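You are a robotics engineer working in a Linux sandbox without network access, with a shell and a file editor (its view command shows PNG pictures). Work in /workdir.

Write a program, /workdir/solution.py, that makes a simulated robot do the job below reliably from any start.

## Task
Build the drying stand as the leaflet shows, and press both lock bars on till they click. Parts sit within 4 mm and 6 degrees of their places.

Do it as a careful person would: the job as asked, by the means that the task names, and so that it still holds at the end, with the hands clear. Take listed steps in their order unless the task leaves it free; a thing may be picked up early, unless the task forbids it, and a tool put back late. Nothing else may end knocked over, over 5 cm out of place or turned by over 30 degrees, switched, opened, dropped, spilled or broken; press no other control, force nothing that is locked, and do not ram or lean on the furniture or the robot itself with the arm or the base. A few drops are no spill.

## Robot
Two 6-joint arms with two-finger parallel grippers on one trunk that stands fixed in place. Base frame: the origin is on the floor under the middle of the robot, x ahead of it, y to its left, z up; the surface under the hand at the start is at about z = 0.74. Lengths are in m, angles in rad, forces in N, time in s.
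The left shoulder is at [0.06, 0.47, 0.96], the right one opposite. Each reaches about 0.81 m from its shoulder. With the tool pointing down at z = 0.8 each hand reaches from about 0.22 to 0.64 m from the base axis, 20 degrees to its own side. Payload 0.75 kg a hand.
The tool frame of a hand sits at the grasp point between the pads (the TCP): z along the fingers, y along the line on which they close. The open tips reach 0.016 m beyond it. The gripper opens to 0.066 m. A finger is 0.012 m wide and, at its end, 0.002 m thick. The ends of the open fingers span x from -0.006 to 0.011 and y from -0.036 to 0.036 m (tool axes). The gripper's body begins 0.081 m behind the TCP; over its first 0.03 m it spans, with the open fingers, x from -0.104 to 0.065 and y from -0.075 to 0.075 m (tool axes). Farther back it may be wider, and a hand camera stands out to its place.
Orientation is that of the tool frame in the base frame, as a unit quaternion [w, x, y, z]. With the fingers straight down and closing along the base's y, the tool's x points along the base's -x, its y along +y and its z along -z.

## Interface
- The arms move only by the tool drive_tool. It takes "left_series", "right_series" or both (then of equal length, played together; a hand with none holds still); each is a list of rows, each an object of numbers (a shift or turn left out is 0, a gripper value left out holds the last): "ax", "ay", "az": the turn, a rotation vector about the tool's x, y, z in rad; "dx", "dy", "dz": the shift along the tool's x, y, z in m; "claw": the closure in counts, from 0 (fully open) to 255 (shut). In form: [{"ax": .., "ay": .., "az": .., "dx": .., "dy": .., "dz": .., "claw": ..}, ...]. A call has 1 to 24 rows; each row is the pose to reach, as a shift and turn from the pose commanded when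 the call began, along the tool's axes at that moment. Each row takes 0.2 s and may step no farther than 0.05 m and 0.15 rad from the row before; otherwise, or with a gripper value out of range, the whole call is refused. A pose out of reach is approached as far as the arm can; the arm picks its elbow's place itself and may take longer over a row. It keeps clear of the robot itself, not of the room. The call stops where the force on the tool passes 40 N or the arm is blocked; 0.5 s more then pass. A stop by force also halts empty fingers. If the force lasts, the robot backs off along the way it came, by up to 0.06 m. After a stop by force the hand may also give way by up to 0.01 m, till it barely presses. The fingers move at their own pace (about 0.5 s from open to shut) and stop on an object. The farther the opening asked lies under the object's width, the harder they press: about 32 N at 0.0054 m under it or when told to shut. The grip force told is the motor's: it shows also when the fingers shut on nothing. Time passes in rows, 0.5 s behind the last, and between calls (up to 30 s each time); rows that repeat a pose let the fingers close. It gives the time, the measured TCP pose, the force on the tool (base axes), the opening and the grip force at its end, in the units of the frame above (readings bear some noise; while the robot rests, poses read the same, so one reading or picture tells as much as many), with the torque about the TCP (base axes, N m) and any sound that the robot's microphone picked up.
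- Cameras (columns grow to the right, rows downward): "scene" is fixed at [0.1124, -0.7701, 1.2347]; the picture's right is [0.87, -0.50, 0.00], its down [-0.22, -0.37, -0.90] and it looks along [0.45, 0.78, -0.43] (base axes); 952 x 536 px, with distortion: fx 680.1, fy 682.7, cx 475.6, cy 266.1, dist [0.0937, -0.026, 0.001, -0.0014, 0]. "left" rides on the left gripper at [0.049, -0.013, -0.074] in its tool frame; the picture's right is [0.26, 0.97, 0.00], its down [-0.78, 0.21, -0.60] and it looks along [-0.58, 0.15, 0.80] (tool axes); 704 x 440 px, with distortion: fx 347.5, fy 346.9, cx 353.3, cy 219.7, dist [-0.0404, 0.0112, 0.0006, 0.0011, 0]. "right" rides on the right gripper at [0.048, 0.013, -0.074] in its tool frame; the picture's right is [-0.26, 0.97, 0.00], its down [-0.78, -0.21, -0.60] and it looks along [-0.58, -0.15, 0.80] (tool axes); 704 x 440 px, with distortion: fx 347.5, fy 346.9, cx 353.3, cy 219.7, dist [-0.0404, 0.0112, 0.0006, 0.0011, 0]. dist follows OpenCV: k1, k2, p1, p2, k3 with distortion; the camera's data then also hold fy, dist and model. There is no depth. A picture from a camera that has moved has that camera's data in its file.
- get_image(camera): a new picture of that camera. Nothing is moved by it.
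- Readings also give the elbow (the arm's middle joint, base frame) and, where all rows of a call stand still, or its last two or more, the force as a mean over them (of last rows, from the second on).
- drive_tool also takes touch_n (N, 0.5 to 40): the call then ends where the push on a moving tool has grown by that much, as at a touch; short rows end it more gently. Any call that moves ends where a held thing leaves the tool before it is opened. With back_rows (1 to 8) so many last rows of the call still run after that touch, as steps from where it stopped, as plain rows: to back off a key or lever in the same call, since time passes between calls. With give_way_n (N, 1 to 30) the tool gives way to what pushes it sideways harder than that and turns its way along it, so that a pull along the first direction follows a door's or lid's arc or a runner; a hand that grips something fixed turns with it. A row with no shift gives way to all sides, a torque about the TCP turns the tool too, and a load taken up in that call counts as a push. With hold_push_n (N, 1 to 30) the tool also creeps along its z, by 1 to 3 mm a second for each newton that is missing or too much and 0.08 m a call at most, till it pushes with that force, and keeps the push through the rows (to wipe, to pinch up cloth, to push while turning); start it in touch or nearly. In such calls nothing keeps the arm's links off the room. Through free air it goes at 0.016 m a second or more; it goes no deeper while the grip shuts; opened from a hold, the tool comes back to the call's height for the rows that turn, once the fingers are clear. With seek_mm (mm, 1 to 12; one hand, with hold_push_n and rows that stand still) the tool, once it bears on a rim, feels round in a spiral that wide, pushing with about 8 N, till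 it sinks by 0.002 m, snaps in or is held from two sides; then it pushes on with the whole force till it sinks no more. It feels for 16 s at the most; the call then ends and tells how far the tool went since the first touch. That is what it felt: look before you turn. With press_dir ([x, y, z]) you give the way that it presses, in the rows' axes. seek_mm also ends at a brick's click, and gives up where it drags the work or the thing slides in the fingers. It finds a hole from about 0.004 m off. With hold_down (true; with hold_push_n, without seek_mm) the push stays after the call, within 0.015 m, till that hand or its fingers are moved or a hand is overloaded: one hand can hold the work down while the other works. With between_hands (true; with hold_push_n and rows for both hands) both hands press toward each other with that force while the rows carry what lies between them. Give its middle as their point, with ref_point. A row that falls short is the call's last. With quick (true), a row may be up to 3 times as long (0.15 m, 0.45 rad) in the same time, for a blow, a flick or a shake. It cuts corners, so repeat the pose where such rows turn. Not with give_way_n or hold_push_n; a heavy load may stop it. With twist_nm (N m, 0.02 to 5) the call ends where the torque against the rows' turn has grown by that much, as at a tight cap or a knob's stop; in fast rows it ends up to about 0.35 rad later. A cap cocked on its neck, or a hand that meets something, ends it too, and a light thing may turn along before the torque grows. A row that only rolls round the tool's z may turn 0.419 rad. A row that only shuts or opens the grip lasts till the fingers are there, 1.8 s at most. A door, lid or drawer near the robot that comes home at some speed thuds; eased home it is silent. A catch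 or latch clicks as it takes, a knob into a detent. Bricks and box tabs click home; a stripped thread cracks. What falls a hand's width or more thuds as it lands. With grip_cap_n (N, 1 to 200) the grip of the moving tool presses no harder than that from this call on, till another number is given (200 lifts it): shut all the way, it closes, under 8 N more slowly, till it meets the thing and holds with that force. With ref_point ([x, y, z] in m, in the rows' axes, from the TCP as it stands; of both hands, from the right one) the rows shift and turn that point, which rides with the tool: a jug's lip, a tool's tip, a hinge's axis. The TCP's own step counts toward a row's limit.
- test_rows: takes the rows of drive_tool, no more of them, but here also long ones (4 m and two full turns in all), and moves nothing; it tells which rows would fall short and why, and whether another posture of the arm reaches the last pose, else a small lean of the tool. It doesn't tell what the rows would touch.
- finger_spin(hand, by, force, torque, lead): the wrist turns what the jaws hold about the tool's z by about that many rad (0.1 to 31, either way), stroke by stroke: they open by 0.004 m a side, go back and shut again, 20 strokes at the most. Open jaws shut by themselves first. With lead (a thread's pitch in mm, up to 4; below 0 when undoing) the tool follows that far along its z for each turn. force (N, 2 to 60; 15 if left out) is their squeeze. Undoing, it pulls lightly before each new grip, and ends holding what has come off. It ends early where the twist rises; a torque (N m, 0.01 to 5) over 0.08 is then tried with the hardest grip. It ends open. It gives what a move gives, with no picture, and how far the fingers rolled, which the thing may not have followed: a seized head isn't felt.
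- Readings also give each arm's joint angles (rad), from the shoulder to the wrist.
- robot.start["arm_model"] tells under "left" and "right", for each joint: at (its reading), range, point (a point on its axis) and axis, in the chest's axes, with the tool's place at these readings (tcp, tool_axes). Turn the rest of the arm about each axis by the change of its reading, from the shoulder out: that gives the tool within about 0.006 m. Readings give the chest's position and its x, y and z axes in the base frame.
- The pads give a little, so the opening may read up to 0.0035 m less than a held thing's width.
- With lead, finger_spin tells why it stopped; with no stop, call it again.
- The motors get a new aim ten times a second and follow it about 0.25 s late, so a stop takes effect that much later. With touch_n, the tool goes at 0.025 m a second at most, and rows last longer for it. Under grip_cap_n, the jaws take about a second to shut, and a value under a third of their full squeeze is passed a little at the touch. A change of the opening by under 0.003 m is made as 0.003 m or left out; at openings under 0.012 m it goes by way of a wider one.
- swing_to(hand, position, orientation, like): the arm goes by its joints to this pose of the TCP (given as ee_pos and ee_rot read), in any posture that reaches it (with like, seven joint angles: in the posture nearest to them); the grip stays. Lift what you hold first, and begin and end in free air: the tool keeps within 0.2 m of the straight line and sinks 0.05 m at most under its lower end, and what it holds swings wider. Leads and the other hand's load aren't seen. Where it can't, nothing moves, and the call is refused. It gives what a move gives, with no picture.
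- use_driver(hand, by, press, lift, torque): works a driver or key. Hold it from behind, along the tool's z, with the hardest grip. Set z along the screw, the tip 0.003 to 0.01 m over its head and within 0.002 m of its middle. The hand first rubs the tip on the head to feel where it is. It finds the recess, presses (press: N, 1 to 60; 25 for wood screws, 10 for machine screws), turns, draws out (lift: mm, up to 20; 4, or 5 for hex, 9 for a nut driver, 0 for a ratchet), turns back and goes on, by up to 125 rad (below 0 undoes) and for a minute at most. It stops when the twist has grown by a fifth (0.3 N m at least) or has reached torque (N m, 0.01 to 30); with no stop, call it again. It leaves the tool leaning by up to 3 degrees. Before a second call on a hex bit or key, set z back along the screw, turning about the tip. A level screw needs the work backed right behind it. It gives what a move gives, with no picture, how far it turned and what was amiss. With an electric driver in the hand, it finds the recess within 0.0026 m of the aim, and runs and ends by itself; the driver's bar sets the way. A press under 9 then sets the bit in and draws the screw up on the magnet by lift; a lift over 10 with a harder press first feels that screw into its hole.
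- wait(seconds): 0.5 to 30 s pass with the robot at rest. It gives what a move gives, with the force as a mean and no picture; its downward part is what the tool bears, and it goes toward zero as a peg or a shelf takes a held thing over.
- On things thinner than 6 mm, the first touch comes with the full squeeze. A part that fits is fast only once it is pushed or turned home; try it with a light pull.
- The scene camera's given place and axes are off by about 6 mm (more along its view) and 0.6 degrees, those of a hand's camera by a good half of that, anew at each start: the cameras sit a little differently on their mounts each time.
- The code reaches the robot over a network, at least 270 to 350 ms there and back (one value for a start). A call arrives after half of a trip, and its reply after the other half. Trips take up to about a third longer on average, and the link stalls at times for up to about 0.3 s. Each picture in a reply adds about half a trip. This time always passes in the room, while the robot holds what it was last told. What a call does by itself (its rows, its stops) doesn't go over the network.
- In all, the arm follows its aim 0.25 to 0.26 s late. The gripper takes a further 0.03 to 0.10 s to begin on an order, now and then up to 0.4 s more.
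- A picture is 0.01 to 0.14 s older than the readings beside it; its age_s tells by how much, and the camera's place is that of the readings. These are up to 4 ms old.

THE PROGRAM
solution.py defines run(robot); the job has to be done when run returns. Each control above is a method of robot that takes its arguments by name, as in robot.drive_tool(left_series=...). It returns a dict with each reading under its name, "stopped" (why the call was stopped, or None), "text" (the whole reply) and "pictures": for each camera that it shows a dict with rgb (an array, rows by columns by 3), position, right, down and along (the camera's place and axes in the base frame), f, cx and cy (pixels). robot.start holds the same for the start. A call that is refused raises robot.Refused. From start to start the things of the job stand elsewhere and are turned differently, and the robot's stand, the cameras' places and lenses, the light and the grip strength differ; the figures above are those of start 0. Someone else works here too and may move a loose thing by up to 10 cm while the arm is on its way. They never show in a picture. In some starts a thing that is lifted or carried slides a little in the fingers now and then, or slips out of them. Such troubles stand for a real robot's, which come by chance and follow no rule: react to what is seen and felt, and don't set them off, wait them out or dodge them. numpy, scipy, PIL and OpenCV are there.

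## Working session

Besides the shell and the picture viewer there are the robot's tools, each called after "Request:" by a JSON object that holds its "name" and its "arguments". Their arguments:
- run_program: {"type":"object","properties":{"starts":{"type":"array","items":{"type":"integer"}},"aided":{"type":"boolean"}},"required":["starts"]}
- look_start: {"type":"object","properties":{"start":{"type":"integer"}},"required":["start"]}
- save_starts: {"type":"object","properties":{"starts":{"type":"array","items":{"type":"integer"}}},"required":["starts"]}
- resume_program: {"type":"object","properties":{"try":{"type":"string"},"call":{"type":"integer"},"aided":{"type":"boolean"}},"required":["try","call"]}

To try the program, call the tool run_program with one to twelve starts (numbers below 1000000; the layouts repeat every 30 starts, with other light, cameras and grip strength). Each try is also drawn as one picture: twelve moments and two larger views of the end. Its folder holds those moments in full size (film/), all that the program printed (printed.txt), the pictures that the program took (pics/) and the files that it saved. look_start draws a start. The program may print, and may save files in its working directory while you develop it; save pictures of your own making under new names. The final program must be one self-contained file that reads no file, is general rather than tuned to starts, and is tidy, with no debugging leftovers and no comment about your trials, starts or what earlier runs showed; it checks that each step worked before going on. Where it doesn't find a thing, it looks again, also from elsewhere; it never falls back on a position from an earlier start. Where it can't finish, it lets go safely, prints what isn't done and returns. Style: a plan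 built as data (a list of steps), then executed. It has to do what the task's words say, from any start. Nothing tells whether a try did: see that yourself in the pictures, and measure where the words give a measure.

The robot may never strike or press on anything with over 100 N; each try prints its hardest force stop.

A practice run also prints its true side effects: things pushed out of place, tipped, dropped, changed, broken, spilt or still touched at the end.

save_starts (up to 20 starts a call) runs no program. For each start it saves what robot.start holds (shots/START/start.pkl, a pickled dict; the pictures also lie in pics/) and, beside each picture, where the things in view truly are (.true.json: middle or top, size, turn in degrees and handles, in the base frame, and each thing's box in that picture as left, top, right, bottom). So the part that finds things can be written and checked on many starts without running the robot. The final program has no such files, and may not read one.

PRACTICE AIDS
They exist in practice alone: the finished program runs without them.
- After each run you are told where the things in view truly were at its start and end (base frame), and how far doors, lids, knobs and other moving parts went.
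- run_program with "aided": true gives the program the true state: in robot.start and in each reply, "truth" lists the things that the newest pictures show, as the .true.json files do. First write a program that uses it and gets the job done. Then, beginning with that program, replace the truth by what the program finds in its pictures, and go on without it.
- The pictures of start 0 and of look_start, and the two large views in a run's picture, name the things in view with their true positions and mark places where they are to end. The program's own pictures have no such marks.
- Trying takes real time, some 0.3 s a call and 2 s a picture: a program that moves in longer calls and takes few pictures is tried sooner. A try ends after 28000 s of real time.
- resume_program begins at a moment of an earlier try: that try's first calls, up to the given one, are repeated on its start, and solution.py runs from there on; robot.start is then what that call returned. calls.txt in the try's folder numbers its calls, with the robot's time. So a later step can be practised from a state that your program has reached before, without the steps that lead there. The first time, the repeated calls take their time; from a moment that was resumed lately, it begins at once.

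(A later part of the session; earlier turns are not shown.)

```bash
cd /workdir/dev; cat src/f_world.py src/h_rig.py
```

```text
# --------------------------------------------------------------------------
# The world: finding things and keeping track of them
# --------------------------------------------------------------------------

KIT = {"base": 1, "tray": 1, "upright": 2, "bar": 2, "rail": 4}
LYING = {"board": IDENTITY, "base": IDENTITY, "tray": IDENTITY, "bar": turn("z", np.pi / 2), "rail": shift(z=8 * MM),
         "upright": shift(-88 * MM, 0, UPRIGHT_THICK / 2) @ turn("y", np.pi / 2)}
BOARD_Z = TABLE_Z + BOARD[2]

# The parts' places in the base's axes.
SLOT_FLOOR = BASE[2] - SLOT_DEPTH
SLOTS = shift([SLOT_X, -SLOT_X], 0, SLOT_FLOOR)
SEATS = {"tray": shift(z=[BASE[2] - RECESS_DEPTH]), "upright": SLOTS,
         "rail": shift(0, NOTCH_Y, SLOT_FLOOR + NOTCH_Z + RAIL_RADIUS), "bar": SLOTS @ shift(z=UPRIGHT_TOP)}


class Evidence:
    """How much of a thing's outline was found: in all, and on each of its four flanks."""

    def __init__(self, sightings, thing):
        found, self.counts = np.zeros(4), np.zeros(4)
        level = np.sort(np.argsort(np.abs(thing.pose[2, :3]))[:2])
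        for sighting in sightings:
            if sighting.thing is thing:
                _, normals, motion = sighting.lay_out()
                axis = np.abs(np.einsum("ni,nij->nj", normals, motion[..., level])).argmax(1)
                beyond = (sighting.points - thing.shape.middle)[np.arange(len(axis)), level[axis]] > 0
                found += np.bincount(2 * axis + beyond, sighting.found, 4)
                self.counts += np.bincount(2 * axis + beyond, minlength=4)
        self.count = self.counts.sum()
        self.share, self.shares = found.sum() / max(self.count, 1), found / np.maximum(self.counts, 1)
        weakest = self.shares[self.counts > 8].min(initial=1)
        self.sure = self.share > 0.58 and weakest > 0.2
        self.likely = self.share > 0.42 and self.shares[self.counts > 0.2 * self.count].min() > 0.15
        self.absent = self.share < 0.25 and self.count > 60

    def shows(self, flanks, count, share):
        """Whether so many flanks are in view with so many samples, each with that share of them found."""
        shares = self.shares[self.counts >= count]
        return len(shares) >= flanks and shares.min() > share


def footprint(shape, pose, cell):
    """A shape seen from above, on a grid that is centred on the world's origin."""
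    half = int(np.abs(apply(pose, shape.vertices)[:, :2]).max() / cell) + 8
    mask = np.zeros((2 * half + 1,) * 2, np.uint8)
    for solid in shape.solids:
        corners = (apply(pose, solid)[:, 1::-1] / cell + half) * 16
        cv2.fillConvexPoly(mask, cv2.convexHull(corners.round().astype(np.int32)), 1, shift=4)
    return mask


def lies_within(part, other):
    """Whether the core of a part is inside another; the hollow base and tray are left out."""
    core = apply(invert(other.pose) @ part.pose, np.array([solid.mean(0) for solid in part.shape.solids]))
    return {part.kind, other.kind}.isdisjoint(["base", "tray"]) and other.shape.distance(core).min() < 0


class Thing(Frame):
    def __init__(self, belief, kind):
        super().__init__(belief, IDENTITY, spread(0, 0), shape=SHAPES[kind])
        self.kind = kind
        self.found = self.dropped = False
        self.holder = None

    def unsettle(self, millimetres, angle, tipped=False):
        """Allows for its having slid and turned, between the fingers or on whatever it lies on."""
        if self.holder:
            into = adjoint(invert(self.local))
            self.loosen(into @ spread(millimetres * np.array([1, 0.2, 1]), angle * np.array([0.4, 2, 0.4])) @ into.T)
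        else:
            rise = 1.0 if tipped else 0.5 if self.parent else {"board": 0.0, "rail": 0.5}.get(self.kind, 0.06)
            self.loosen(own_axes(self.pose, spread(millimetres * np.array([1, 1, rise]), angle * np.array([rise, rise, 1]))))

    def lay(self, pose, millimetres, angle):
        """Takes it to lie loose, near this pose."""
        self.parent = self.holder = None
        self.put(pose, spread(0, 0))
        self.unsettle(millimetres, angle)

    def pinch(self, arm, hold):
        """Takes it to ride in a hand, whose pads have centred and squared it."""
        offset = to_twist(invert(arm.hand.pose) @ self.pose @ hold) * [1, 0, 1, 0, 1, 0]
        self.parent, self.holder = arm.hand, arm
        self.put(arm.hand.pose @ from_twist(offset) @ invert(hold), spread(0, 0))
        self.unsettle(1.5, 1)


class World:
    def __init__(self):
        self.belief = Belief()
        self.rng = np.random.default_rng(0)
        self.arms = {name: ArmModel(self.belief, name) for name in ("left", "right")}
        self.greys, self.lenses = {}, {}
        self.phantoms, self.misses = [], []
        self.board = Thing(self.belief, "board")
        self.board.put(shift(0.47, 0, BOARD_Z))
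        self.parts = [Thing(self.belief, kind) for kind, count in KIT.items() for _ in range(count)]
        self.base = self.parts[0]
        self.surroundings = Frame(self.belief, IDENTITY, parent=self.board, shape=surroundings_shape())
        self.cradles = Frame(self.belief, IDENTITY, parent=self.board, shape=cradles_shape())

    def known(self):
        return [thing for thing in [self.board, *self.parts] if thing.found]

    def lost(self, *kinds):
        return [thing for thing in [self.board, *self.parts] if thing.kind in kinds and not thing.found]

    def overhang(self, points):
        """How far points lie beyond the board's edge."""
        return (np.abs(apply(invert(self.board.pose), points)[..., :2]) - BOARD[:2] / 2).max(-1)

    def screens(self, picture):
        """All that may hide something in a picture."""
        bodies = [body for arm in self.arms.values() for body in arm.bodies if body is not picture.camera.parent]
        return [TRUNK, *bodies, *(part for part in self.parts if part.found)]

    def develop(self, arm, data):
        """Makes a Picture whose colours are balanced on the board."""
        picture = self.lenses[arm] = Picture(data, arm.camera)
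        points = apply(self.board.pose, (self.rng.random((900, 3)) - 0.5) * BOARD * [1, 1, 0])
        pixels, depth = picture.project(points)
        shown = picture.holds(pixels) & (depth > 0) & ~hidden(points, picture.camera.pose[:3, 3], self.screens(picture))
        colours = sample(picture.rgb, pixels[None])[0][shown]
        tint = colours / BOARD_TINT
        colours = colours[(np.ptp(tint, axis=1) < 0.25 * tint[:, 1]) & (tint[:, 1] > 35) & (tint[:, 1] < 150)]
        if len(colours) > 20:
            self.greys[arm] = np.quantile(colours, 0.6, axis=0)
        picture.classify(self.greys.get(arm, 80 * BOARD_TINT))
        return picture

    def sight(self, pictures, things):
        sightings = [Sighting(picture, thing, self.screens(picture)) for picture in pictures for thing in things]
        return [sighting for sighting in sightings if len(sighting) > 5]

    def aim_camera(self, arm, picture):
        """Finds how a hand's camera sits on its mount from the fingers in its picture."""
        prior = self.belief.state
        search(self.belief, self.sight([picture], arm.fingers), arm.camera.rows(arm.hand), self.rng)
        refine(self.belief, prior, self.sight([picture], arm.fingers), (4, 2, 1.2))

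    def align(self, pictures, things):
        """One update of the belief by the edges of these things."""
        belief, prior = self.belief, self.belief.state
        sightings = self.sight(pictures, things)
        for picture in pictures:
            landmarks = [each for each in sightings if each.picture is picture and not each.thing.holder]
            if len(landmarks) > 1:
                search(belief, landmarks, picture.camera.rows(max(landmarks, key=len).thing), self.rng)
        for thing in things:
            own = [sighting for sighting in sightings if sighting.thing is thing]
            if own:
                search(belief, own, thing.rows(max(own, key=len).picture.camera), self.rng)
        refine(belief, prior, sightings, (3.5, 2))
        sightings = self.sight(pictures, things)
        refine(belief, prior, sightings, (2, 1.2))
        return sightings

    def absorb(self, pictures, focus=None):
        """Updates the belief by new pictures, first by the things that are surely where they were."""
        prior, things = self.belief.state, self.known()
        sightings = self.align(pictures, things)
        verdicts = {thing: Evidence(sightings, thing) for thing in things}
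        anchored = sum(verdict.count for verdict in verdicts.values() if verdict.sure) > 300
        doubtful = [thing for thing, verdict in verdicts.items()
                    if verdict.count and not verdict.sure and (anchored or thing is not self.board)]
        if doubtful:
            doubtful = [thing for thing in things if thing in doubtful or thing.parent in doubtful]
            self.belief.state = prior
            sightings = self.align(pictures, [thing for thing in things if thing not in doubtful])
            for thing in doubtful:
                if thing.found:
                    sightings += self.reconsider(pictures, thing, 0.05 if thing is focus or thing.holder else 0.25)
        for first, second in itertools.combinations(self.known(), 2):
            if first.kind == second.kind and not (first.parent or second.parent) and lies_within(first, second):
                self.lose(first if second is focus else second)
        return sightings

    def reconsider(self, pictures, thing, lead):
        """Looks for a thing where it was, then nearby, then tipped; a new pose needs a lead
        in the share of the outline found. A part that is clearly not there counts as lost."""
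        prior = self.belief.state
        sightings = self.align(pictures, [thing])
        stayed, posterior = Evidence(sightings, thing), self.belief.state
        if not stayed.sure and stayed.count > 40:
            for millimetres, angle, tipped, flanks in [(10, 5, False, 2), (30, 8, False, 3), (8, 6, thing.kind in SEATS, 3)]:
                self.belief.state = prior
                thing.unsettle(millimetres, angle, tipped)
                nearby = self.align(pictures, [thing])
                moved = Evidence(nearby, thing)
                better = moved.sure and moved.share > stayed.share + lead and moved.count > (250 if thing is self.board else 40)
                if better and (moved.counts >= 4).sum() >= flanks and self.is_possible(pictures[0], thing):
                    return nearby
        if stayed.likely or thing.holder:
            self.belief.state = posterior
            return sightings
        self.belief.state = prior
        if stayed.absent and thing is not self.board:
            self.lose(thing)
        return sightings

    def lose(self, part):
        for each in self.parts:
            each.found &= part not in (each, each.parent)

    def drop(self, part):
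        """Takes a part to have left its hand, and to lie anyhow."""
        part.lay(part.pose, 10, 5)
        part.dropped = True
        self.lose(part)

    def is_possible(self, picture, thing):
        """Whether a thing lies neither within another, nor in one line of sight with another of its kind."""
        if thing is self.board:
            return True
        others = [other for other in self.parts if other.found and other is not thing]
        corners = apply(thing.pose, thing.shape.vertices)
        floors = self.board.pose[2, 3] - BOARD[2] * (self.overhang(corners) > -10 * MM)
        if (corners[:, 2] < floors - 4 * MM).any() or any(lies_within(thing, other) for other in others):
            return False
        eye, inner = picture.camera.pose[:3, 3], apply(thing.pose, (thing.shape.probes + thing.shape.middle) / 2)
        return hidden(2 * inner - eye, eye, [other for other in others if other.kind == thing.kind]).mean() < 0.6

    def colour_map(self, picture, kind, grid):
        """From above: how much each spot of a level grid looks like a lying
        thing of this kind (above zero) or unlike it (below); zero where unseen."""
        shape = SHAPES[kind]
        heights = apply(LYING[kind], shape.vertices)[:, 2]
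        heights = [heights.mean()] if kind == "rail" else [heights.min(), min(heights.max(), 14 * MM)]
        looks, colour = 1.0, picture.colours[shape.colour]
        if kind == "base" and any(part.parent is self.base for part in self.parts):
            colour = np.maximum(colour, picture.colours["teal"])
        for height in heights:
            pixels, depth = picture.project(grid + height * UP)
            looks = np.minimum(looks, sample(colour, pixels))
        if kind == "rail":
            looks *= ridges(sample(picture.rgb[..., 0].copy(), pixels), 11)
        coarse = grid[1::3, 1::3] + heights[-1] * UP
        blocked = hidden(coarse.reshape(-1, 3), picture.camera.pose[:3, 3], self.screens(picture))
        seen = cv2.resize(blocked.reshape(coarse.shape[:2]).astype(np.float32), grid.shape[1::-1]) == 0
        seen &= picture.holds(pixels) & (depth > 0)
        if kind == "base":
            seen &= self.overhang(grid) < 0
        return ((looks - 0.4) * seen).astype(np.float32)

    def grid(self, cell, reach):
        """Level points about the board's middle."""
        xs, ys = (np.arange(-each, each, cell) for each in reach)
        return np.stack(np.broadcast_arrays(xs[:, None], ys, 0.0), -1) + self.board.pose[:3, 3]

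    def fill_board(self, picture):
        """Leaves only the largest grey region in a picture's grey map, with its holes filled."""
        grid = self.grid(3 * MM, (0.33, 0.48))
        _, labels = cv2.connectedComponents((self.colour_map(picture, "board", grid) > 0.4).astype(np.uint8))
        points = grid[labels == 1 + np.bincount(labels.ravel(), minlength=2)[1:].argmax()]
        picture.colours["grey"] = np.zeros_like(picture.colours["grey"])
        if len(points):
            cv2.fillConvexPoly(picture.colours["grey"], cv2.convexHull(picture.project(points)[0].astype(np.int32)), 1)

    def candidates(self, picture, kind, level):
        """Likely poses of a lying thing, the best first."""
        cell = {"board": 6, "rail": 2, "bar": 2}.get(kind, 3) * MM
        grid = self.grid(cell, (0.4, 0.55) if kind == "board" else (0.26, 0.42)) + level * UP
        looks = self.colour_map(picture, kind, grid)
        best, best_yaw = np.zeros_like(looks), np.zeros_like(looks)
        for yaw in degrees(np.arange(-90, 270 if kind == "upright" else 90, 2.5 if kind == "rail" else 6)):
            within = footprint(SHAPES[kind], turn("z", yaw) @ LYING[kind], cell)
            around = cv2.dilate(within, np.ones((3, 3)), iterations=4) - cv2.dilate(within, np.ones((3, 3)))
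            kernel = (within / within.sum() - around / around.sum()).astype(np.float32)
            score = cv2.filter2D(looks, -1, kernel, borderType=cv2.BORDER_CONSTANT)
            best_yaw[score > best] = yaw
            best = np.maximum(best, score)
        length, width = np.ptp(apply(LYING[kind], SHAPES[kind].vertices), axis=0)[:2] / cell
        poses = []
        while best.max() > 0.15 and len(poses) < 8:
            row, column = np.unravel_index(best.argmax(), best.shape)
            yaw = float(best_yaw[row, column])
            place, ray = grid[row, column], grid[row, column] - picture.camera.pose[:3, 3]
            drop = BOARD[2] if kind != "board" and self.overhang(place) > 4 * MM else 0.0
            poses.append(shift(*(place - ray * drop / ray[2])) @ turn("z", yaw) @ LYING[kind])
            cv2.ellipse(best, (int(column), int(row)), (int(0.7 * width), int(0.8 * length)), -yaw / DEG, 0, 360, 0, -1)
        return poses

    def confirm(self, picture, thing, pose, parent=None, tipped=False):
        """Takes a lost thing to be near this pose if its flanks show there."""
        prior, before = self.belief.state, (thing.nominal, thing.parent)
        thing.lay(pose, 0, 0)
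        if parent:
            thing.parent = parent
            thing.put(pose)
        thing.unsettle(*((1.5, 1) if parent else (8, 8) if tipped else (5, 2) if thing.kind == "rail" else (10, 5)), tipped)
        verdict = Evidence(self.align([picture], [thing]), thing)
        demands = [(2, 4, 0.3)] if parent else [(4, 4, 0.43), (3, 8, 0.58)] if thing.kind == "rail" else [(3, 4, 0.3)]
        middle = apply(thing.pose, [thing.shape.middle])
        refuted = any(phantom.shape is thing.shape and phantom.shape.distance(apply(invert(phantom.pose), middle))[0] < 5 * MM
                      for phantom in self.phantoms)
        thing.found = (verdict.count > 30 and verdict.share > 0.52 and any(verdict.shows(*demand) for demand in demands)
                       and self.is_possible(picture, thing) and not refuted)
        if not thing.found:
            self.belief.state = prior
            thing.nominal, thing.parent = before
        return thing.found

    def detect(self, picture, levels=()):
        """Looks for the lost things in their seats, all over the board and at further levels above it."""
        if not self.board.found:
            self.fill_board(picture)
            if not any(self.confirm(picture, self.board, pose) for pose in self.candidates(picture, "board", 0.0)[:1]):
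                return
        for kind in KIT:
            for seat in SEATS.get(kind, []):
                if any(part.parent or part.dropped for part in self.lost(kind)):
                    self.confirm(picture, self.lost(kind)[0], self.base.pose @ seat, self.base)
            for index, level in enumerate([0.0, *levels]):
                for pose in self.candidates(picture, kind, level) if self.lost(kind) else []:
                    if kind == "base" and pose[:3, 0] @ self.base.pose[:3, 0] < 0:
                        pose = pose @ turn("z", np.pi)
                    if self.lost(kind):
                        self.confirm(picture, self.lost(kind)[0], pose, tipped=index > 0)
            if not self.base.found:
                return


# --------------------------------------------------------------------------
# Driving the robot
# --------------------------------------------------------------------------

# How far a joint gives per N m, and how far its friction lets it trail its aim.
SOFTNESS = np.array([0.0014, 0.0014, 0.00105, 0.005, 0.005, 0.01])
PLAY = np.array([0.0023, 0.0033, 0.007, 0.003, 0.003, 0.003])
PLAY_PER_LOAD = np.array([0, 0.00083, 0, 0, 0, 0])
ROWS_PER_CALL = 24


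class Trouble(Exception):
    """A step did not go as it should; it may be tried again."""


def quaternion(pose):
    x, y, z, w = Rotation.from_matrix(pose[:3, :3]).as_quat()
    return [float(value) for value in (w, x, y, z)]


class Rig:
    """The robot's controls, in terms of the world's true poses."""

    def __init__(self, robot, world):
        self.robot, self.world = robot, world
        self.aims = {}
        self.reply = None
        self.clicked = False
        self.take(robot.start)

    def take(self, reply):
        self.reply = reply
        self.clicked |= any(sound in str(reply.get("heard")) for sound in ("snap", "click"))
        for name, arm in self.world.arms.items():
            joints = np.delete(np.array(reply[name + "_joint angles"], float), 2)
            slopes = arm.chain.jacobian(joints)[:3]
            miss = reply[name + "_ee_pos"] - arm.chain.tool(joints)[:3, 3]
            arm.set_joints(joints + slopes.T @ np.linalg.solve(slopes @ slopes.T + 0.02 * np.eye(3), miss))
            arm.set_gap(reply[name + "_finger_gap"])

    def force(self, arm):
        return np.array(self.reply[arm.name + "_force"])

    def photograph(self, arm):
        arm.hand.loosen(spread(0.1, 0.06))
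        return self.world.develop(arm, self.robot.get_image(camera=arm.name)["pictures"][arm.name])

    @staticmethod
    def aim_for(arm, joints, lean=0.0, push=np.zeros(3)):
        """The pose to command so that the soft joints come to rest at these angles."""
        load = arm.chain.load(joints)
        torque = arm.chain.jacobian(joints)[:3].T @ push
        lean = np.clip(lean + torque / 0.3, -1, 1)
        return arm.chain.tool(joints + SOFTNESS * (torque - load) + (PLAY + PLAY_PER_LOAD * np.abs(load)) * lean)

    def anchor(self, arm):
        """Makes the commanded pose known exactly, by swinging to where the arm is."""
        aim = self.aim_for(arm, arm.joints)
        try:
            self.take(self.robot.swing_to(hand=arm.name, position=aim[:3, 3].tolist(), orientation=quaternion(aim),
                                          like=np.insert(arm.joints, 2, 0).tolist()))
            self.aims[arm] = aim
        except self.robot.Refused:
            self.aims.setdefault(arm, aim)

    def send(self, arm, aims, gap=None, **options):
        """Commands poses, one a row. Gives the reason if the robot stopped."""
        poses = [self.aims[arm]]
        for aim in aims:
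            distance, angle = apart(poses[-1], aim)
            count = int(max(distance / 0.045, angle / 0.125)) + 1
            poses += [between(poses[-1], aim, share) for share in np.arange(1, count + 1) / count]
        claw = {} if gap is None else {"claw": int(round(255 * (1 - np.clip(gap / WIDEST_GAP, 0, 1))))}
        for first in range(1, len(poses), ROWS_PER_CALL):
            batch, into = poses[first:first + ROWS_PER_CALL], invert(self.aims[arm])
            rows = [dict(zip(("dx", "dy", "dz", "ax", "ay", "az"), to_twist(into @ pose).tolist()), **claw) for pose in batch]
            self.take(self.robot.drive_tool(**{arm.name + "_series": rows}, **options))
            self.aims[arm] = batch[-1]
            reason = self.reply["stopped"] or ("short of its aim" if "out of reach" in self.reply["text"] else None)
            if reason:
                self.aims[arm] = arm.chain.tool(arm.joints)
                self.anchor(arm)
                return reason
        return None

    def follow(self, arm, path, gap=None, push=np.zeros(3)):
        """Moves along joint angles, leading each joint by its friction. It ends
        pushing with the given force or, without one, with the joints at ease."""
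        aims, lean = [], np.zeros(6)
        for previous, joints in zip([arm.joints, *path], path):
            lean = np.clip(lean + (joints - previous) / 0.001, -1, 1)
            aims.append(self.aim_for(arm, joints, lean))
        return self.send(arm, aims + [aims[-1], self.aim_for(arm, path[-1], 0.0, push)], gap)

    def glide(self, arm, pose, stride=8 * MM, gap=None, push=np.zeros(3)):
        """Moves the hand straight to a pose."""
        start = arm.hand.pose
        distance, angle = apart(start, pose)
        count = int(max(distance / stride, angle / 0.06)) + 1
        path, _ = arm.solve(np.array([between(start, pose, share) for share in np.arange(1, count + 1) / count]))
        return self.follow(arm, np.unwrap([arm.joints, *path], axis=0)[1:], gap, push)

    def grip(self, arm, gap):
        """Opens or shuts the fingers, and waits till they stand."""
        for _ in range(3):
            self.send(arm, [self.aims[arm]] * 2, gap)
            if abs(arm.gap - gap) < 2 * MM or (gap < arm.gap and self.reply[arm.name + "_finger_force"] > 15):
                break
```

```bash
cd /workdir/dev; cat src/j_hands.py
```

```text
# --------------------------------------------------------------------------
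# Handling: looking, picking up, sliding, lowering and letting go
# --------------------------------------------------------------------------

# Patches to search, in the board's axes: middle (x, y) and half size (x, y).
SEARCH_AREAS = [(0, -0.17, 0.19, 0.11), (-0.02, 0, 0.16, 0.14), (-0.02, 0.21, 0.16, 0.11), (0.1, 0, 0.14, 0.14),
                (-0.12, 0.1, 0.1, 0.15), (-0.12, -0.1, 0.1, 0.15), (0, 0.3, 0.18, 0.06), (0.15, -0.15, 0.1, 0.15),
                (0.15, 0.15, 0.1, 0.15)]
# Further heights to search at: across other parts, on the base, on the tray, on top of the stand.
SEARCH_LEVELS = np.array([6, 20, 34, 162]) * MM
# Where a part is lowered, one try after the other, while it lands on the rim of its seat.
PROBES = shift(*np.array([(0, 0), (0, 0), (0, 0), (2, 0), (-2, 0), (0, 2), (0, 0), (0, -2), (3.5, 0), (-3.5, 0)]).T * MM)


def patch(x, y, half_x, half_y):
    return np.array([(x + i * half_x, y + j * half_y, 30 * MM) for i in np.linspace(-1, 1, 6) for j in np.linspace(-1, 1, 6)])


def misfit(shape, pose, goal):
    """How far a shape's points lie from where they belong, at the most."""
    return np.linalg.norm(apply(pose, shape.vertices) - apply(goal, shape.vertices), axis=1).max()


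class Hands:
    def __init__(self, robot):
        self.world = World()
        self.rig = Rig(robot, self.world)
        self.planner = Planner(self.world)
        self.arms = list(self.world.arms.values())
        self.pictures_taken = collections.Counter()
        self.views = collections.defaultdict(list)
        for arm in self.arms:
            self.rig.anchor(arm)

    def other(self, arm):
        return self.arms[arm is self.arms[0]]

    def held(self, arm):
        return next((part for part in self.world.parts if part.holder is arm), None)

    def bodies(self, arm, joints):
        """An arm's bodies and its load, at these joint angles."""
        poses, part = arm.poses(joints, arm.gap), self.held(arm)
        load = [Body(part.shape, poses[2] @ part.local)] if part else []
        return [Body(body.shape, pose) for body, pose in zip(arm.bodies, poses)] + load

    def space(self, arm, gap, scenery=True):
        part, other = self.held(arm), self.other(arm)
        obstacles = self.bodies(other, other.joints) + (self.planner.scenery() if scenery else [])
        return Space(arm, obstacles, gap, part and Body(part.shape, part.local))

    def moved(self, arm, stop=None):
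        """Checks after a move that the load is still held and that the arm was not stopped."""
        part = self.held(arm)
        if part and arm.gap < GRIPS[part.kind].width - 5 * MM:
            self.world.drop(part)
            raise Trouble(f"the {part.kind} is not between the fingers")
        if stop:
            raise Trouble(f"the {arm.name} arm was {stop}")

    def travel(self, arm, joints, gap=None, then=()):
        """Takes an arm to joint angles, first parking the other if that is in the way there or of what then follows."""
        widest = max(arm.gap, gap or 0.0)
        path = None
        if self.space(arm, widest, scenery=False).allows(np.array([joints, *then]), TRAVEL_CLEARANCE):
            path = self.space(arm, widest).route(arm.joints, joints)
        if path is None and joints is not PARKED:
            self.park(self.other(arm))
            path = self.space(arm, widest).route(arm.joints, joints)
        if path is None:
            raise Trouble(f"the {arm.name} arm has no free way")
        self.moved(arm, self.rig.follow(arm, path, gap))

    def park(self, arm):
        if np.abs(arm.joints - PARKED).max() > 0.05:
            self.travel(arm, PARKED)

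    def glide(self, arm, pose, **options):
        self.moved(arm, self.rig.glide(arm, pose, **options))

    def look(self, *arms, focus=None):
        """Takes a picture with each of these hands and updates the belief."""
        pictures = [self.rig.photograph(arm) for arm in arms]
        for arm, picture in zip(arms, pictures):
            self.pictures_taken[arm] += 1
            if self.pictures_taken[arm] <= 3 and not self.held(arm):
                self.world.aim_camera(arm, picture)
        return pictures, self.world.absorb(pictures, focus)

    def overlook(self, arms, points, distances, elevations, views):
        """Brings the best placed of these hands' cameras over some points, for a view that is added to earlier ones."""
        options = [(*self.planner.viewpoint(arm, points, distances, elevations, self.bodies(self.other(arm), PARKED), views), arm)
                   for arm in arms]
        _, joints, arm = min(options, key=lambda option: option[0])
        if joints is None:
            raise Trouble("no camera can get a view")
        views.append(arm.poses(joints, arm.gap)[2] @ arm.camera.local)
        self.park(self.other(arm))
        self.travel(arm, joints, WIDEST_GAP)
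        return arm

    def search(self, *kinds):
        """Looks from above till no thing of these kinds is lost: first where one was last, then all over."""
        world = self.world
        for _ in range(4):
            if world.lost("board"):
                points = apply(world.board.pose, patch(0, 0, 0.24, 0.33))
                world.detect(self.look(self.overlook(self.arms, points, [0.45, 0.52], [62, 74, 85], self.views["board"]))[0][0])
        lasts = [apply(invert(world.board.pose), part.pose[:3, 3]) for part in world.lost(*kinds)]
        areas = [(*place[:2].round(2), size, size) for size in (0.12, 0.15) for place in lasts if place[2] > -0.05]
        for area in areas + SEARCH_AREAS:
            if world.board.found and world.lost(*kinds):
                points, views = apply(world.board.pose, patch(*area)), self.views[area]
                picture = self.look(self.overlook(self.arms, points, [0.28, 0.35, 0.42], [62, 74, 85], views))[0][0]
                thorough = len(views) > 1 or any(part.dropped for part in world.lost(*kinds))
                world.detect(picture, SEARCH_LEVELS if thorough else ())
        if world.lost(*kinds):
            world.phantoms.clear()

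    def watch(self, arm, points, bodies, shunned=()):
        """Brings a free hand's camera close to some points, if it can get there."""
        _, joints = self.planner.viewpoint(arm, points, [0.16, 0.21, 0.27, 0.35], [25, 38, 52], bodies, shunned)
        if joints is not None:
            path = self.space(arm, WIDEST_GAP).route(arm.joints, joints)
            if path is not None:
                self.moved(arm, self.rig.follow(arm, path, WIDEST_GAP))

    def grasp(self, move):
        """Closes a hand on a part, looking twice on the way in. The pinch counts as a miss till it holds."""
        arm, part, grip = move.arm, move.part, GRIPS[move.part.kind]
        planned, offset = part.pose, move.roll @ move.pinch
        above, at = arm.solve(planned @ offset @ shift(z=[-APPROACH, 0]))[0]
        roomy = Space(arm, self.planner.scenery(), WIDEST_GAP).allows(above, 12 * MM)
        if not roomy:
            self.rig.grip(arm, grip.opening)
        self.world.misses.append(planned @ offset)
        self.travel(arm, above, WIDEST_GAP if roomy else None, [at])
        part.unsettle(1.5, 0.7)
        for back, stride in [(22 * MM, 8 * MM), (LAST_STRETCH, 5 * MM)]:
            verdict = Evidence(self.look(arm, focus=part)[1], part)
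            if verdict.count > 25 and not verdict.likely:
                self.world.lose(part)
                self.world.phantoms.append(Body(part.shape, planned))
            if not part.found or misfit(part.shape, part.pose, planned) > 15 * MM:
                raise Trouble(f"the {part.kind} is not where it was")
            self.approach(arm, part, offset @ shift(z=-back), 6 * MM, stride=stride, gap=grip.opening)
        self.approach(arm, part, offset, 1.8 * MM, gap=grip.width + 4 * MM)
        self.rig.grip(arm, 0.0)
        part.put(part.pose @ move.roll)
        part.pinch(arm, move.pinch)
        self.moved(arm)
        self.world.misses.clear()

    def approach(self, arm, part, offset, tolerance, **options):
        """Glides to a pose in a part's axes, a second time if the first falls short."""
        for _ in range(2):
            self.glide(arm, part.pose @ offset, **options)
            if apart(arm.hand.pose, part.pose @ offset)[0] < tolerance:
                return
        if apart(arm.hand.pose, part.pose @ offset)[0] > tolerance + 4 * MM:
            part.unsettle(5, 3)
            raise Trouble(f"the fingers did not get down beside the {part.kind}")

    def pick(self, move):
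        rise = 14 * MM + (ENTRY[move.part.kind] if move.part.parent else 0.0)
        self.grasp(move)
        lifted = shift(z=rise) @ move.arm.hand.pose
        self.glide(move.arm, lifted, stride=5 * MM)
        self.glide(move.arm, lifted @ shift(z=-50 * MM), stride=12 * MM)

    def back_off(self, arm):
        """Draws a hand back from the work, along the fingers or upward, whichever has more room."""
        hand, steps = arm.hand.pose, np.linspace(0.25, 1, 4) * APPROACH
        ways = [hand @ shift(z=-steps), shift(z=steps / 2) @ hand @ shift(z=-steps / 2), shift(z=steps) @ hand]
        rooms = []
        for way in ways:
            joints, strain = arm.solve(way)
            rooms.append(self.space(arm, arm.gap).clearance(joints, 2 * MM).sum() - np.isinf(strain).sum())
        self.glide(arm, ways[np.argmax(rooms)][-1], stride=10 * MM)

    def open_fingers(self, arm, gap):
        self.rig.follow(arm, [arm.joints])
        self.rig.grip(arm, gap)

    def tow(self, move):
        """Pinches the base's end wall, raises that end a little and draws the base along a path."""
        arm, base = move.arm, move.part
        self.park(self.other(arm))
        self.grasp(move)
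        path = base.pose @ invert(move.goal[0]) @ move.goal
        halfway = [between(first, last, share) for first, last in zip(path, path[1:]) for share in (0, 0.5)]
        joints = arm.solve(shift(z=4 * MM) @ np.array([*halfway, path[-1]]) @ invert(base.local))[0]
        stop, aim = self.rig.follow(arm, joints), joints[-1].copy()
        # The soft waist trails far behind when it drags a load.
        for _ in range(2):
            lag = joints[-1, 0] - arm.joints[0]
            if not stop and abs(lag) > 0.006:
                aim[0] += np.clip(lag, -0.04, 0.04)
                stop = self.rig.follow(arm, [aim])
        stop = stop or self.rig.glide(arm, shift(z=-3 * MM) @ arm.hand.pose)
        reached = base.pose
        self.open_fingers(arm, GRIPS["base"].opening + 2 * MM)
        base.lay(shift(*reached[:2, 3], self.world.board.pose[2, 3]) @ turn("z", heading(reached)), 10, 5)
        self.world.board.unsettle(1, 0.3)
        self.back_off(arm)
        self.moved(arm, stop)

    def placing(self, arm, goals, goal_costs=0.0):
        """The goal, and the twin of it, that a hand can best bring its load to."""
        part = self.held(arm)
        twins = GRIPS[part.kind].twins
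        hands = np.reshape(goals, (-1, 1, 4, 4)) @ twins @ invert(part.local)
        costs = reach(arm, hands) + np.reshape(goal_costs, (-1, 1))
        costs = self.planner.approachable(arm, part.kind, shift(z=2 * MM) @ hands, costs, self.planner.scenery(), leeway=3 * MM)
        if not np.isfinite(costs).any():
            raise Trouble(f"the {part.kind} can't be put down as it is held")
        goal, twin = np.unravel_index(costs.argmin(), costs.shape)
        return np.reshape(goals, (-1, 4, 4))[goal], twins[twin]

    def lay_down(self, arm, goals, goal_costs=0.0):
        """Lays what a hand holds flat at the best of some spots."""
        part = self.held(arm)
        goal, twin = self.placing(arm, goals, goal_costs)
        above, at = arm.solve(shift(z=[HOVER + 10 * MM, 0]) @ goal @ twin @ invert(part.local))[0]
        self.travel(arm, above, then=[at])
        part.unsettle(2, 1.5)
        self.look(arm)
        self.glide(arm, goal @ twin @ invert(part.local), stride=5 * MM)
        self.open_fingers(arm, GRIPS[part.kind].opening)
        part.lay(goal, 4, 3)
        self.back_off(arm)
        self.look(arm, focus=part)

    def put_aside(self, arm):
        """Lays what a hand holds wherever there is room."""
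        self.glide(arm, shift(z=HOVER) @ arm.hand.pose)
        spots, rooms = self.planner.spots(self.held(arm), self.planner.parts(), 25 * MM, 6 * MM)
        self.lay_down(arm, spots, np.interp(rooms, [6 * MM, 30 * MM], [2, 0]))

    def set_down(self, arm):
        """Lowers what a hand holds onto whatever is right under it, and lets go."""
        part, poses = self.held(arm), shift(z=-np.arange(0, 0.4, 2 * MM)) @ arm.hand.pose
        joints, strain = arm.solve(poses)
        free = np.isfinite(strain) & (self.space(arm, arm.gap).clearance(joints, 1 * MM) >= 0)
        self.rig.glide(arm, poses[max(np.argmin(free) - 1, 0)], stride=5 * MM)
        self.open_fingers(arm, GRIPS[part.kind].opening)
        self.world.drop(part)
        self.back_off(arm)

    def unload(self, arm):
        """Empties a hand: onto a free spot or, where that fails twice, right where it is."""
        for way in (self.put_aside, self.put_aside, self.set_down):
            try:
                if self.held(arm):
                    way(arm)
            except Trouble as trouble:
                print(f"empty the {arm.name} hand: {trouble}")

    def insert(self, arm, seat):
        """Lowers what a hand holds into a seat of the stand, watched by both cameras, and lets go."""
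        part, base, watcher = self.held(arm), self.world.base, self.other(arm)
        entry, twin, aim = ENTRY[part.kind], self.placing(arm, base.pose @ seat)[1], seat

        def hand(height):
            return shift(z=height) @ base.pose @ aim @ twin @ invert(part.local)

        def miss():
            offsets = apply(part.pose @ invert(twin), LEADS[part.kind]) - apply(base.pose @ aim, LEADS[part.kind])
            return np.linalg.norm(offsets[:, :2], axis=1).max(), offsets[:, 2].max()

        above, at, behind = arm.solve(hand([entry + HOVER, 0, 0]) @ shift(z=[0, 0, -APPROACH]))[0]
        self.travel(arm, above, then=[at])
        points = part.shape.probes[part.shape.probes[:, 2] < 60 * MM]
        points = apply(shift(z=entry + 5 * MM) @ base.pose @ seat, points[::1 + len(points) // 30])
        bodies = [body for joints in (above, at, behind) for body in self.bodies(arm, joints)]
        self.watch(watcher, points, bodies)
        part.unsettle(2, 1.5)
        self.look(arm, watcher)
        self.glide(arm, hand(entry + 8 * MM))
        for attempt, aim in enumerate(PROBES @ seat):
            if attempt % 4 == 2:
                self.watch(watcher, points, bodies, [arm.camera.pose, watcher.camera.pose])
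                part.unsettle(2, 1.5)
            part.unsettle(0.3, 0.2)
            self.look(arm, watcher)
            for _ in range(4):
                self.glide(arm, hand(entry + 2.5 * MM), stride=4 * MM)
                if miss()[0] < 0.7 * MM:
                    break
            self.glide(arm, hand(max(entry - 6 * MM, -1 * MM)), stride=4 * MM)
            part.unsettle(0.5, 0.5)
            base.unsettle(0.3, 0.1)
            self.look(arm, watcher)
            if miss()[1] < entry - 2.5 * MM:
                break
            self.glide(arm, shift(z=5 * MM) @ arm.hand.pose)
        else:
            raise Trouble(f"the {part.kind} does not go in")
        self.glide(arm, hand(0), stride=4 * MM, push=-5 * UP)
        if part.kind == "bar":
            self.press(arm)
        self.release(arm, twin)
        self.look(arm, watcher)

    def release(self, arm, twin=IDENTITY):
        """Lets go of a part that sits on the stand."""
        part, base = self.held(arm), self.world.base
        self.open_fingers(arm, GRIPS[part.kind].opening)
        part.put(part.pose @ invert(twin), spread(1.5, 1.2))
        part.holder, part.dropped = None, False
        part.attach(base)
        base.unsettle(1, 0.5)
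        self.back_off(arm)

    def slide(self, move):
        """Pinches a rail where it lies in its notches, and slides it to the middle of the stand."""
        arm, base = move.arm, self.world.base
        self.grasp(move)
        into = invert(base.pose)
        self.approach(arm, base, shift(-(into @ move.part.pose)[0, 3], 0, 1 * MM) @ into @ arm.hand.pose, 1 * MM, stride=2 * MM)
        self.release(arm)

    def press(self, arm):
        """Pushes down, harder each time, till there is a click."""
        joints = arm.joints
        for force in (28, 40, 52, 62):
            if not self.rig.clicked:
                self.rig.follow(arm, [joints], push=-force * UP)

    def tap(self, part):
        """Presses on the top of a part with shut fingers."""
        top = shift(*apply(part.pose, part.shape.middle + part.shape.half * UP))
        hands = products(top, turn("z", degrees(np.arange(0, 360, 20))), turn("y", degrees(-45, -30, -15, 0, 15, 30, 45)), DOWN, invert(TIP))
        costs = np.array([self.planner.approachable(arm, "rail", hands, reach(arm, hands), self.planner.scenery(part))
                          for arm in self.arms])
        if costs.min() == np.inf:
            raise Trouble(f"no hand can press on the {part.kind}")
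        side, index = np.unravel_index(costs.argmin(), costs.shape)
        arm, offset = self.arms[side], invert(part.pose) @ hands[index]
        above, at = arm.solve(hands[index] @ shift(z=[-APPROACH, 0]))[0]
        self.travel(arm, above, WIDEST_GAP, [at])
        self.look(arm)
        self.approach(arm, part, shift(z=6 * MM) @ offset, 1.8 * MM, gap=0.0)
        self.glide(arm, part.pose @ offset, stride=3 * MM, push=-5 * UP)
        self.press(arm)
        self.back_off(arm)
```

```bash
cd /workdir/dev; cat src/k_job.py src/g_space.py
```

```text
# --------------------------------------------------------------------------
# The job
# --------------------------------------------------------------------------

class Job(Hands):
    """The checks and the actions that the plan is made of."""

    def __init__(self, robot):
        super().__init__(robot)
        self.surprises = {}
        self.arranged, self.locked = set(), set()
        self.intended = None
        self.inspected = False

    def occupants(self, kind):
        """The parts that sit in their seats, by the seat's number. A rail has play along its notches."""
        seated = {}
        for part, (index, seat) in itertools.product(self.planner.parts(), enumerate(SEATS[kind])):
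            offset = invert(self.world.base.pose @ seat) @ part.pose
            straight = min(abs(offset[0, 0]), 1 if kind == "rail" else offset[2, 2]) > np.cos(4 * DEG)
            miss = (apply(offset, part.shape.middle) - part.shape.middle) * [0.4 if kind == "rail" else 1, 1, 1]
            if part.kind == kind and straight and np.linalg.norm(miss) < 3.2 * MM:
                seated[index] = part
        return seated

    def has_found(self, *kinds):
        return not self.world.lost(*kinds)

    def find(self, *kinds):
        if not self.pictures_taken:
            self.look(*self.arms)
        self.search(*kinds)

    def is_calibrated(self, name):
        return len(self.views[name]) >= 3 and self.surprises[name] < 4 * MM

    def calibrate(self, name):
        """Looks at the board from a new and lower posture, and notes how far off the arm's model was."""
        board, arm, views = self.world.board, self.world.arms[name], self.views[name]
        self.surprises[name] = np.inf
        points = apply(board.pose, patch(0, -0.12 * arm.chain.side, 0.17, 0.17))
        self.overlook([arm], points, [max(0.44 - 0.08 * len(views), 0.28)], [50, 65, 80], views)
        believed = invert(board.pose) @ arm.hand.pose
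        self.world.detect(self.look(arm)[0][0])
        self.surprises[name] = apart(believed, invert(board.pose) @ arm.hand.pose)[0]

    def is_arranged(self, *kinds):
        return kinds in self.arranged

    def arrange(self, *kinds):
        move, self.intended = self.planner.base_move(kinds, self.intended)
        if move:
            self.tow(move)
            self.examine(1)
        else:
            self.arranged.add(kinds)

    def examine(self, count):
        """Looks afresh at the base and at all that has been put on it, from that many sides."""
        base, views = self.world.base, []
        parts = [part for part in self.planner.parts() if part.parent is base]
        for part in parts:
            part.unsettle(1, 0.7)
        points = np.concatenate([apply(part.pose, part.shape.probes[::1 + len(part.shape.probes) // 8]) for part in [base, *parts]])
        for _ in range(count):
            self.look(self.overlook(self.arms, points, [0.27, 0.33, 0.4], [35, 50, 65], views))

    def has_fitted(self, kind, count):
        return len(self.occupants(kind)) >= count

    def fit(self, kind, _):
        """Makes one move toward filling a seat."""
        world = self.world
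        self.search(kind)
        seated = self.occupants(kind)
        loose = [part for part in self.planner.parts(*seated.values()) if part.kind == kind]
        if not loose or not world.base.found:
            return
        if any(part.parent for part in loose) and not self.inspected:
            self.inspect()
            return
        loose = [part for part in loose if part.dropped or part.parent] or loose
        if loose[0].parent and any(self.occupants(each) for each in {"upright": ["rail"], "rail": ["bar"]}.get(kind, [])):
            raise Trouble(f"the {kind} sits badly under other parts")
        move = self.planner.next_move(loose, world.base.pose @ SEATS[kind], seated)
        if move.cost == np.inf:
            for part in loose:
                part.found = part.parent is not None
            raise Trouble(f"no hand can bring the {kind} to its place")
        self.inspected = self.rig.clicked = False
        self.pick(move)
        if move.seat is None:
            self.lay_down(move.arm, move.goal)
        else:
            self.insert(move.arm, SEATS[kind][move.seat])
            if kind == "bar" and self.rig.clicked:
                self.locked.add(move.seat)

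    def slid_rails(self):
        """The seats whose rails lie off the middle, judged more strictly while no bar is on."""
        limit = 3.8 * MM if self.occupants("bar") else 2.2 * MM
        return {index: rail for index, rail in self.occupants("rail").items()
                if abs((invert(self.world.base.pose) @ rail.pose)[0, 3]) > limit}

    def is_centred(self):
        return not self.slid_rails()

    def centre(self):
        seats = self.world.base.pose @ SEATS["rail"]
        move = cheapest([self.planner.direct([rail], seats, index) for index, rail in self.slid_rails().items()])
        if move.cost == np.inf:
            raise Trouble("no hand can reach the rail")
        self.inspected = False
        self.slide(move)
        self.examine(1)

    def has_locked(self, count):
        return len(self.locked) >= count

    def lock(self, _):
        for index, bar in self.occupants("bar").items():
            if index not in self.locked:
                self.inspected = self.rig.clicked = False
                self.tap(bar)
                if self.rig.clicked:
                    self.locked.add(index)

    def is_inspected(self):
        return self.inspected

    def inspect(self):
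        self.examine(2)
        self.inspected = True

    def recover(self):
        """Lays down what is still held, and draws the hands back from what they are close to."""
        for arm in self.arms:
            if self.held(arm):
                self.unload(arm)
            elif not self.space(arm, WIDEST_GAP).allows(arm.joints, 15 * MM) or arm.gap < 5 * MM:
                self.back_off(arm)

    def is_clear(self):
        return all(np.abs(arm.joints - PARKED).max() <= 0.05 and not self.held(arm) for arm in self.arms)

    def clear(self):
        for arm in self.arms:
            self.park(arm)


# A step is tried till its check holds. An aid only makes the rest easier; a duty is
# part of the job; where a vital step fails, only the last step follows.
Step = collections.namedtuple("Step", "name check action arguments tries role")
AID, DUTY, VITAL = range(3)

PLAN = [
    Step("find the base", Job.has_found, Job.find, ("board", "base"), 5, VITAL),
    *(Step(f"learn the {name} arm's errors", Job.is_calibrated, Job.calibrate, (name,), 6, AID) for name in ("right", "left")),
    Step("find all parts", Job.has_found, Job.find, tuple(KIT), 3, AID),
    Step("bring the base's recess within reach", Job.is_arranged, Job.arrange, ("tray",), 4, AID),
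    Step("lay the tray into the base", Job.has_fitted, Job.fit, ("tray", 1), 10, VITAL),
    Step("bring the base within reach of both hands", Job.is_arranged, Job.arrange, ("upright", "rail", "bar"), 10, AID),
    *(Step(f"stand upright {count} in its slot", Job.has_fitted, Job.fit, ("upright", count), 10, VITAL) for count in (1, 2)),
    Step("keep the laid rails centred", Job.is_centred, Job.centre, (), 8, DUTY),
    *(Step(f"lay rail {count} into its notches", Job.has_fitted, Job.fit, ("rail", count), 10, VITAL) for count in (1, 2, 3, 4)),
    *(Step(f"set lock bar {count} on its pegs", Job.has_fitted, Job.fit, ("bar", count), 10, VITAL) for count in (1, 2)),
    Step("press both lock bars till they click", Job.has_locked, Job.lock, (2,), 3, DUTY),
    Step("look the stand over", Job.is_inspected, Job.inspect, (), 4, DUTY),
    Step("take the hands clear", Job.is_clear, Job.clear, (), 4, DUTY),
]


def next_step(job, tries):
    """The first step that is not done and may still be tried."""
    blocked = False
    for each in PLAN:
        if not each.check(job, *each.arguments):
            if tries[each] < each.tries and (not blocked or each is PLAN[-1]):
                return each
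            blocked |= each.role == VITAL
    return None


def run(robot):
    job, tries = Job(robot), collections.Counter()
    while current := next_step(job, tries):
        tries[current] += 1
        try:
            job.recover()
            current.action(job, *current.arguments)
        except Trouble as trouble:
            print(f"{current.name}: {trouble}")
    undone = [each.name for each in PLAN if each.role != AID and not each.check(job, *each.arguments)]
    print("Not done: " + "; ".join(undone) if undone else "The stand is built, and both lock bars have clicked.")
# --------------------------------------------------------------------------
# Free space: clearances, routes and viewpoints
# --------------------------------------------------------------------------

PARKED = np.array([0.45, -0.25, 1.75, 0.0, 1.35, 0.45])
TRAVEL_CLEARANCE = 22 * MM
DETOURS = products(shift(z=[0, 0.05, 0.11, 0.19]), shift([0, 0.06, -0.06, 0, 0], [0, 0, 0, 0.06, -0.06]))
GAZES = turn("x", degrees(-18, -8, 6))


def separation(shape, poses, obstacle, limit=30 * MM):
    """The gap between a shape at each of some poses and an obstacle, up to a limit."""
    other, slack = obstacle.shape, shape.margin + obstacle.shape.margin
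    gaps, into = np.full(len(poses), limit), invert(obstacle.pose)
    near = np.flatnonzero(other.beside(apply(into, apply(poses, shape.middle[None])[:, 0]), shape.radius + slack + limit))
    if len(near):
        relative = into @ poses[near]
        for solid, points in [(other, apply(relative, shape.probes)), (shape, apply(invert(relative), other.probes))]:
            rows, columns = np.nonzero(solid.beside(points, slack + limit))
            np.minimum.at(gaps, near[rows], solid.distance(points[rows, columns]) - slack)
    return gaps


def joint_path(chain, start, end, stride=30 * MM):
    """Evenly spaced joint angles after the start, in steps that fit a row."""
    tools = chain.tool(np.linspace(start, end, 9))
    distance, angle = np.max([apart(*pair) for pair in zip(tools, tools[1:])], 0) * 8
    return np.linspace(start, end, int(max(distance / stride, angle / 0.11)) + 2)[1:]


class Body:
    """A shape at a given pose."""

    def __init__(self, shape, pose, kind=None):
        self.shape, self.pose, self.kind = shape, pose, kind


TRUNK = Body(trunk_shape(), IDENTITY)


class Space:
    """The room that one arm has, with what it carries (a shape and its pose in the hand)."""

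    def __init__(self, arm, obstacles, gap, load=None):
        self.arm, self.gap, self.load = arm, gap, load
        self.obstacles = [Body(obstacle.shape, obstacle.pose) for obstacle in obstacles]

    def gaps(self, joints, limit):
        """The gaps at each row of joint angles, for one pair of bodies after the other."""
        movers = list(zip([body.shape for body in self.arm.bodies], self.arm.poses(np.atleast_2d(joints), self.gap)))[1:]
        if self.load:
            movers.append((self.load.shape, movers[1][1] @ self.load.pose))
        for (shape, poses), obstacle in itertools.product(movers[::-1], self.obstacles):
            yield separation(shape, poses, obstacle, limit)
        # The robot guards its trunk by the readings, not by the true poses.
        yield separation(self.arm.hand.shape, self.arm.chain.tool(np.atleast_2d(joints)), TRUNK, limit)

    def clearance(self, joints, limit=TRAVEL_CLEARANCE):
        return np.min(list(self.gaps(joints, limit)), 0)

    def allows(self, joints, margin):
        return all((gaps >= margin).all() for gaps in self.gaps(joints, max(np.max(margin), 0.0)))

    def route(self, start, goal):
        """Joint angles along a free way, by places above both ends where needed; None without one."""
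        chain = self.arm.chain
        tools = chain.tool(np.array([start, goal]))
        at_ends = self.clearance([start, goal]) - 3 * MM

        def free_leg(first, last):
            leg = joint_path(chain, first, last)
            away = np.linalg.norm(chain.tool(leg)[:, None, :3, 3] - tools[:, :3, 3], axis=2)
            return self.allows(leg, np.minimum((at_ends + 0.1 * away).min(1), TRAVEL_CLEARANCE))

        def exits(joints, tool):
            vias, strain = chain.solve(products(DETOURS, tool, shift(z=[0, -50 * MM])))
            vias = vias[np.isfinite(strain) & (np.abs(vias - joints).max(1) < 1.2)]
            return [joints, *(via for via in [*vias[1:], PARKED] if free_leg(joints, via))]

        if free_leg(start, goal):
            return joint_path(chain, start, goal)
        ways = [np.array([start, *vias, goal]) for vias in itertools.product(exits(start, tools[0]), exits(goal, tools[1]))]
        ways.sort(key=lambda way: np.linalg.norm(np.diff(way, axis=0)[:, :3], axis=1).sum())
        for way in ways[:20] + ways[20::1 + len(ways) // 150] + [np.array([start, PARKED, PARKED, goal])]:
            if all(free_leg(way[leg], way[leg + 1]) for leg in (1, 0, 2)):
                return np.concatenate([joint_path(chain, *leg) for leg in zip(way, way[1:])])
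        return None


def viewpoints(arm, target, distances, elevations):
    """Joint angles at which the hand's camera faces a point, and their strain."""
    cameras = products(shift(*target), turn("z", degrees(np.arange(0, 360, 20))), turn("y", np.pi / 2 + degrees(elevations)),
                       shift(z=-np.array(distances)), turn("z", degrees(np.arange(0, 360, 30))), GAZES)
    joints, strain = arm.solve(cameras @ invert(arm.camera.local))
    return joints[strain < 1.5], strain[strain < 1.5]
```

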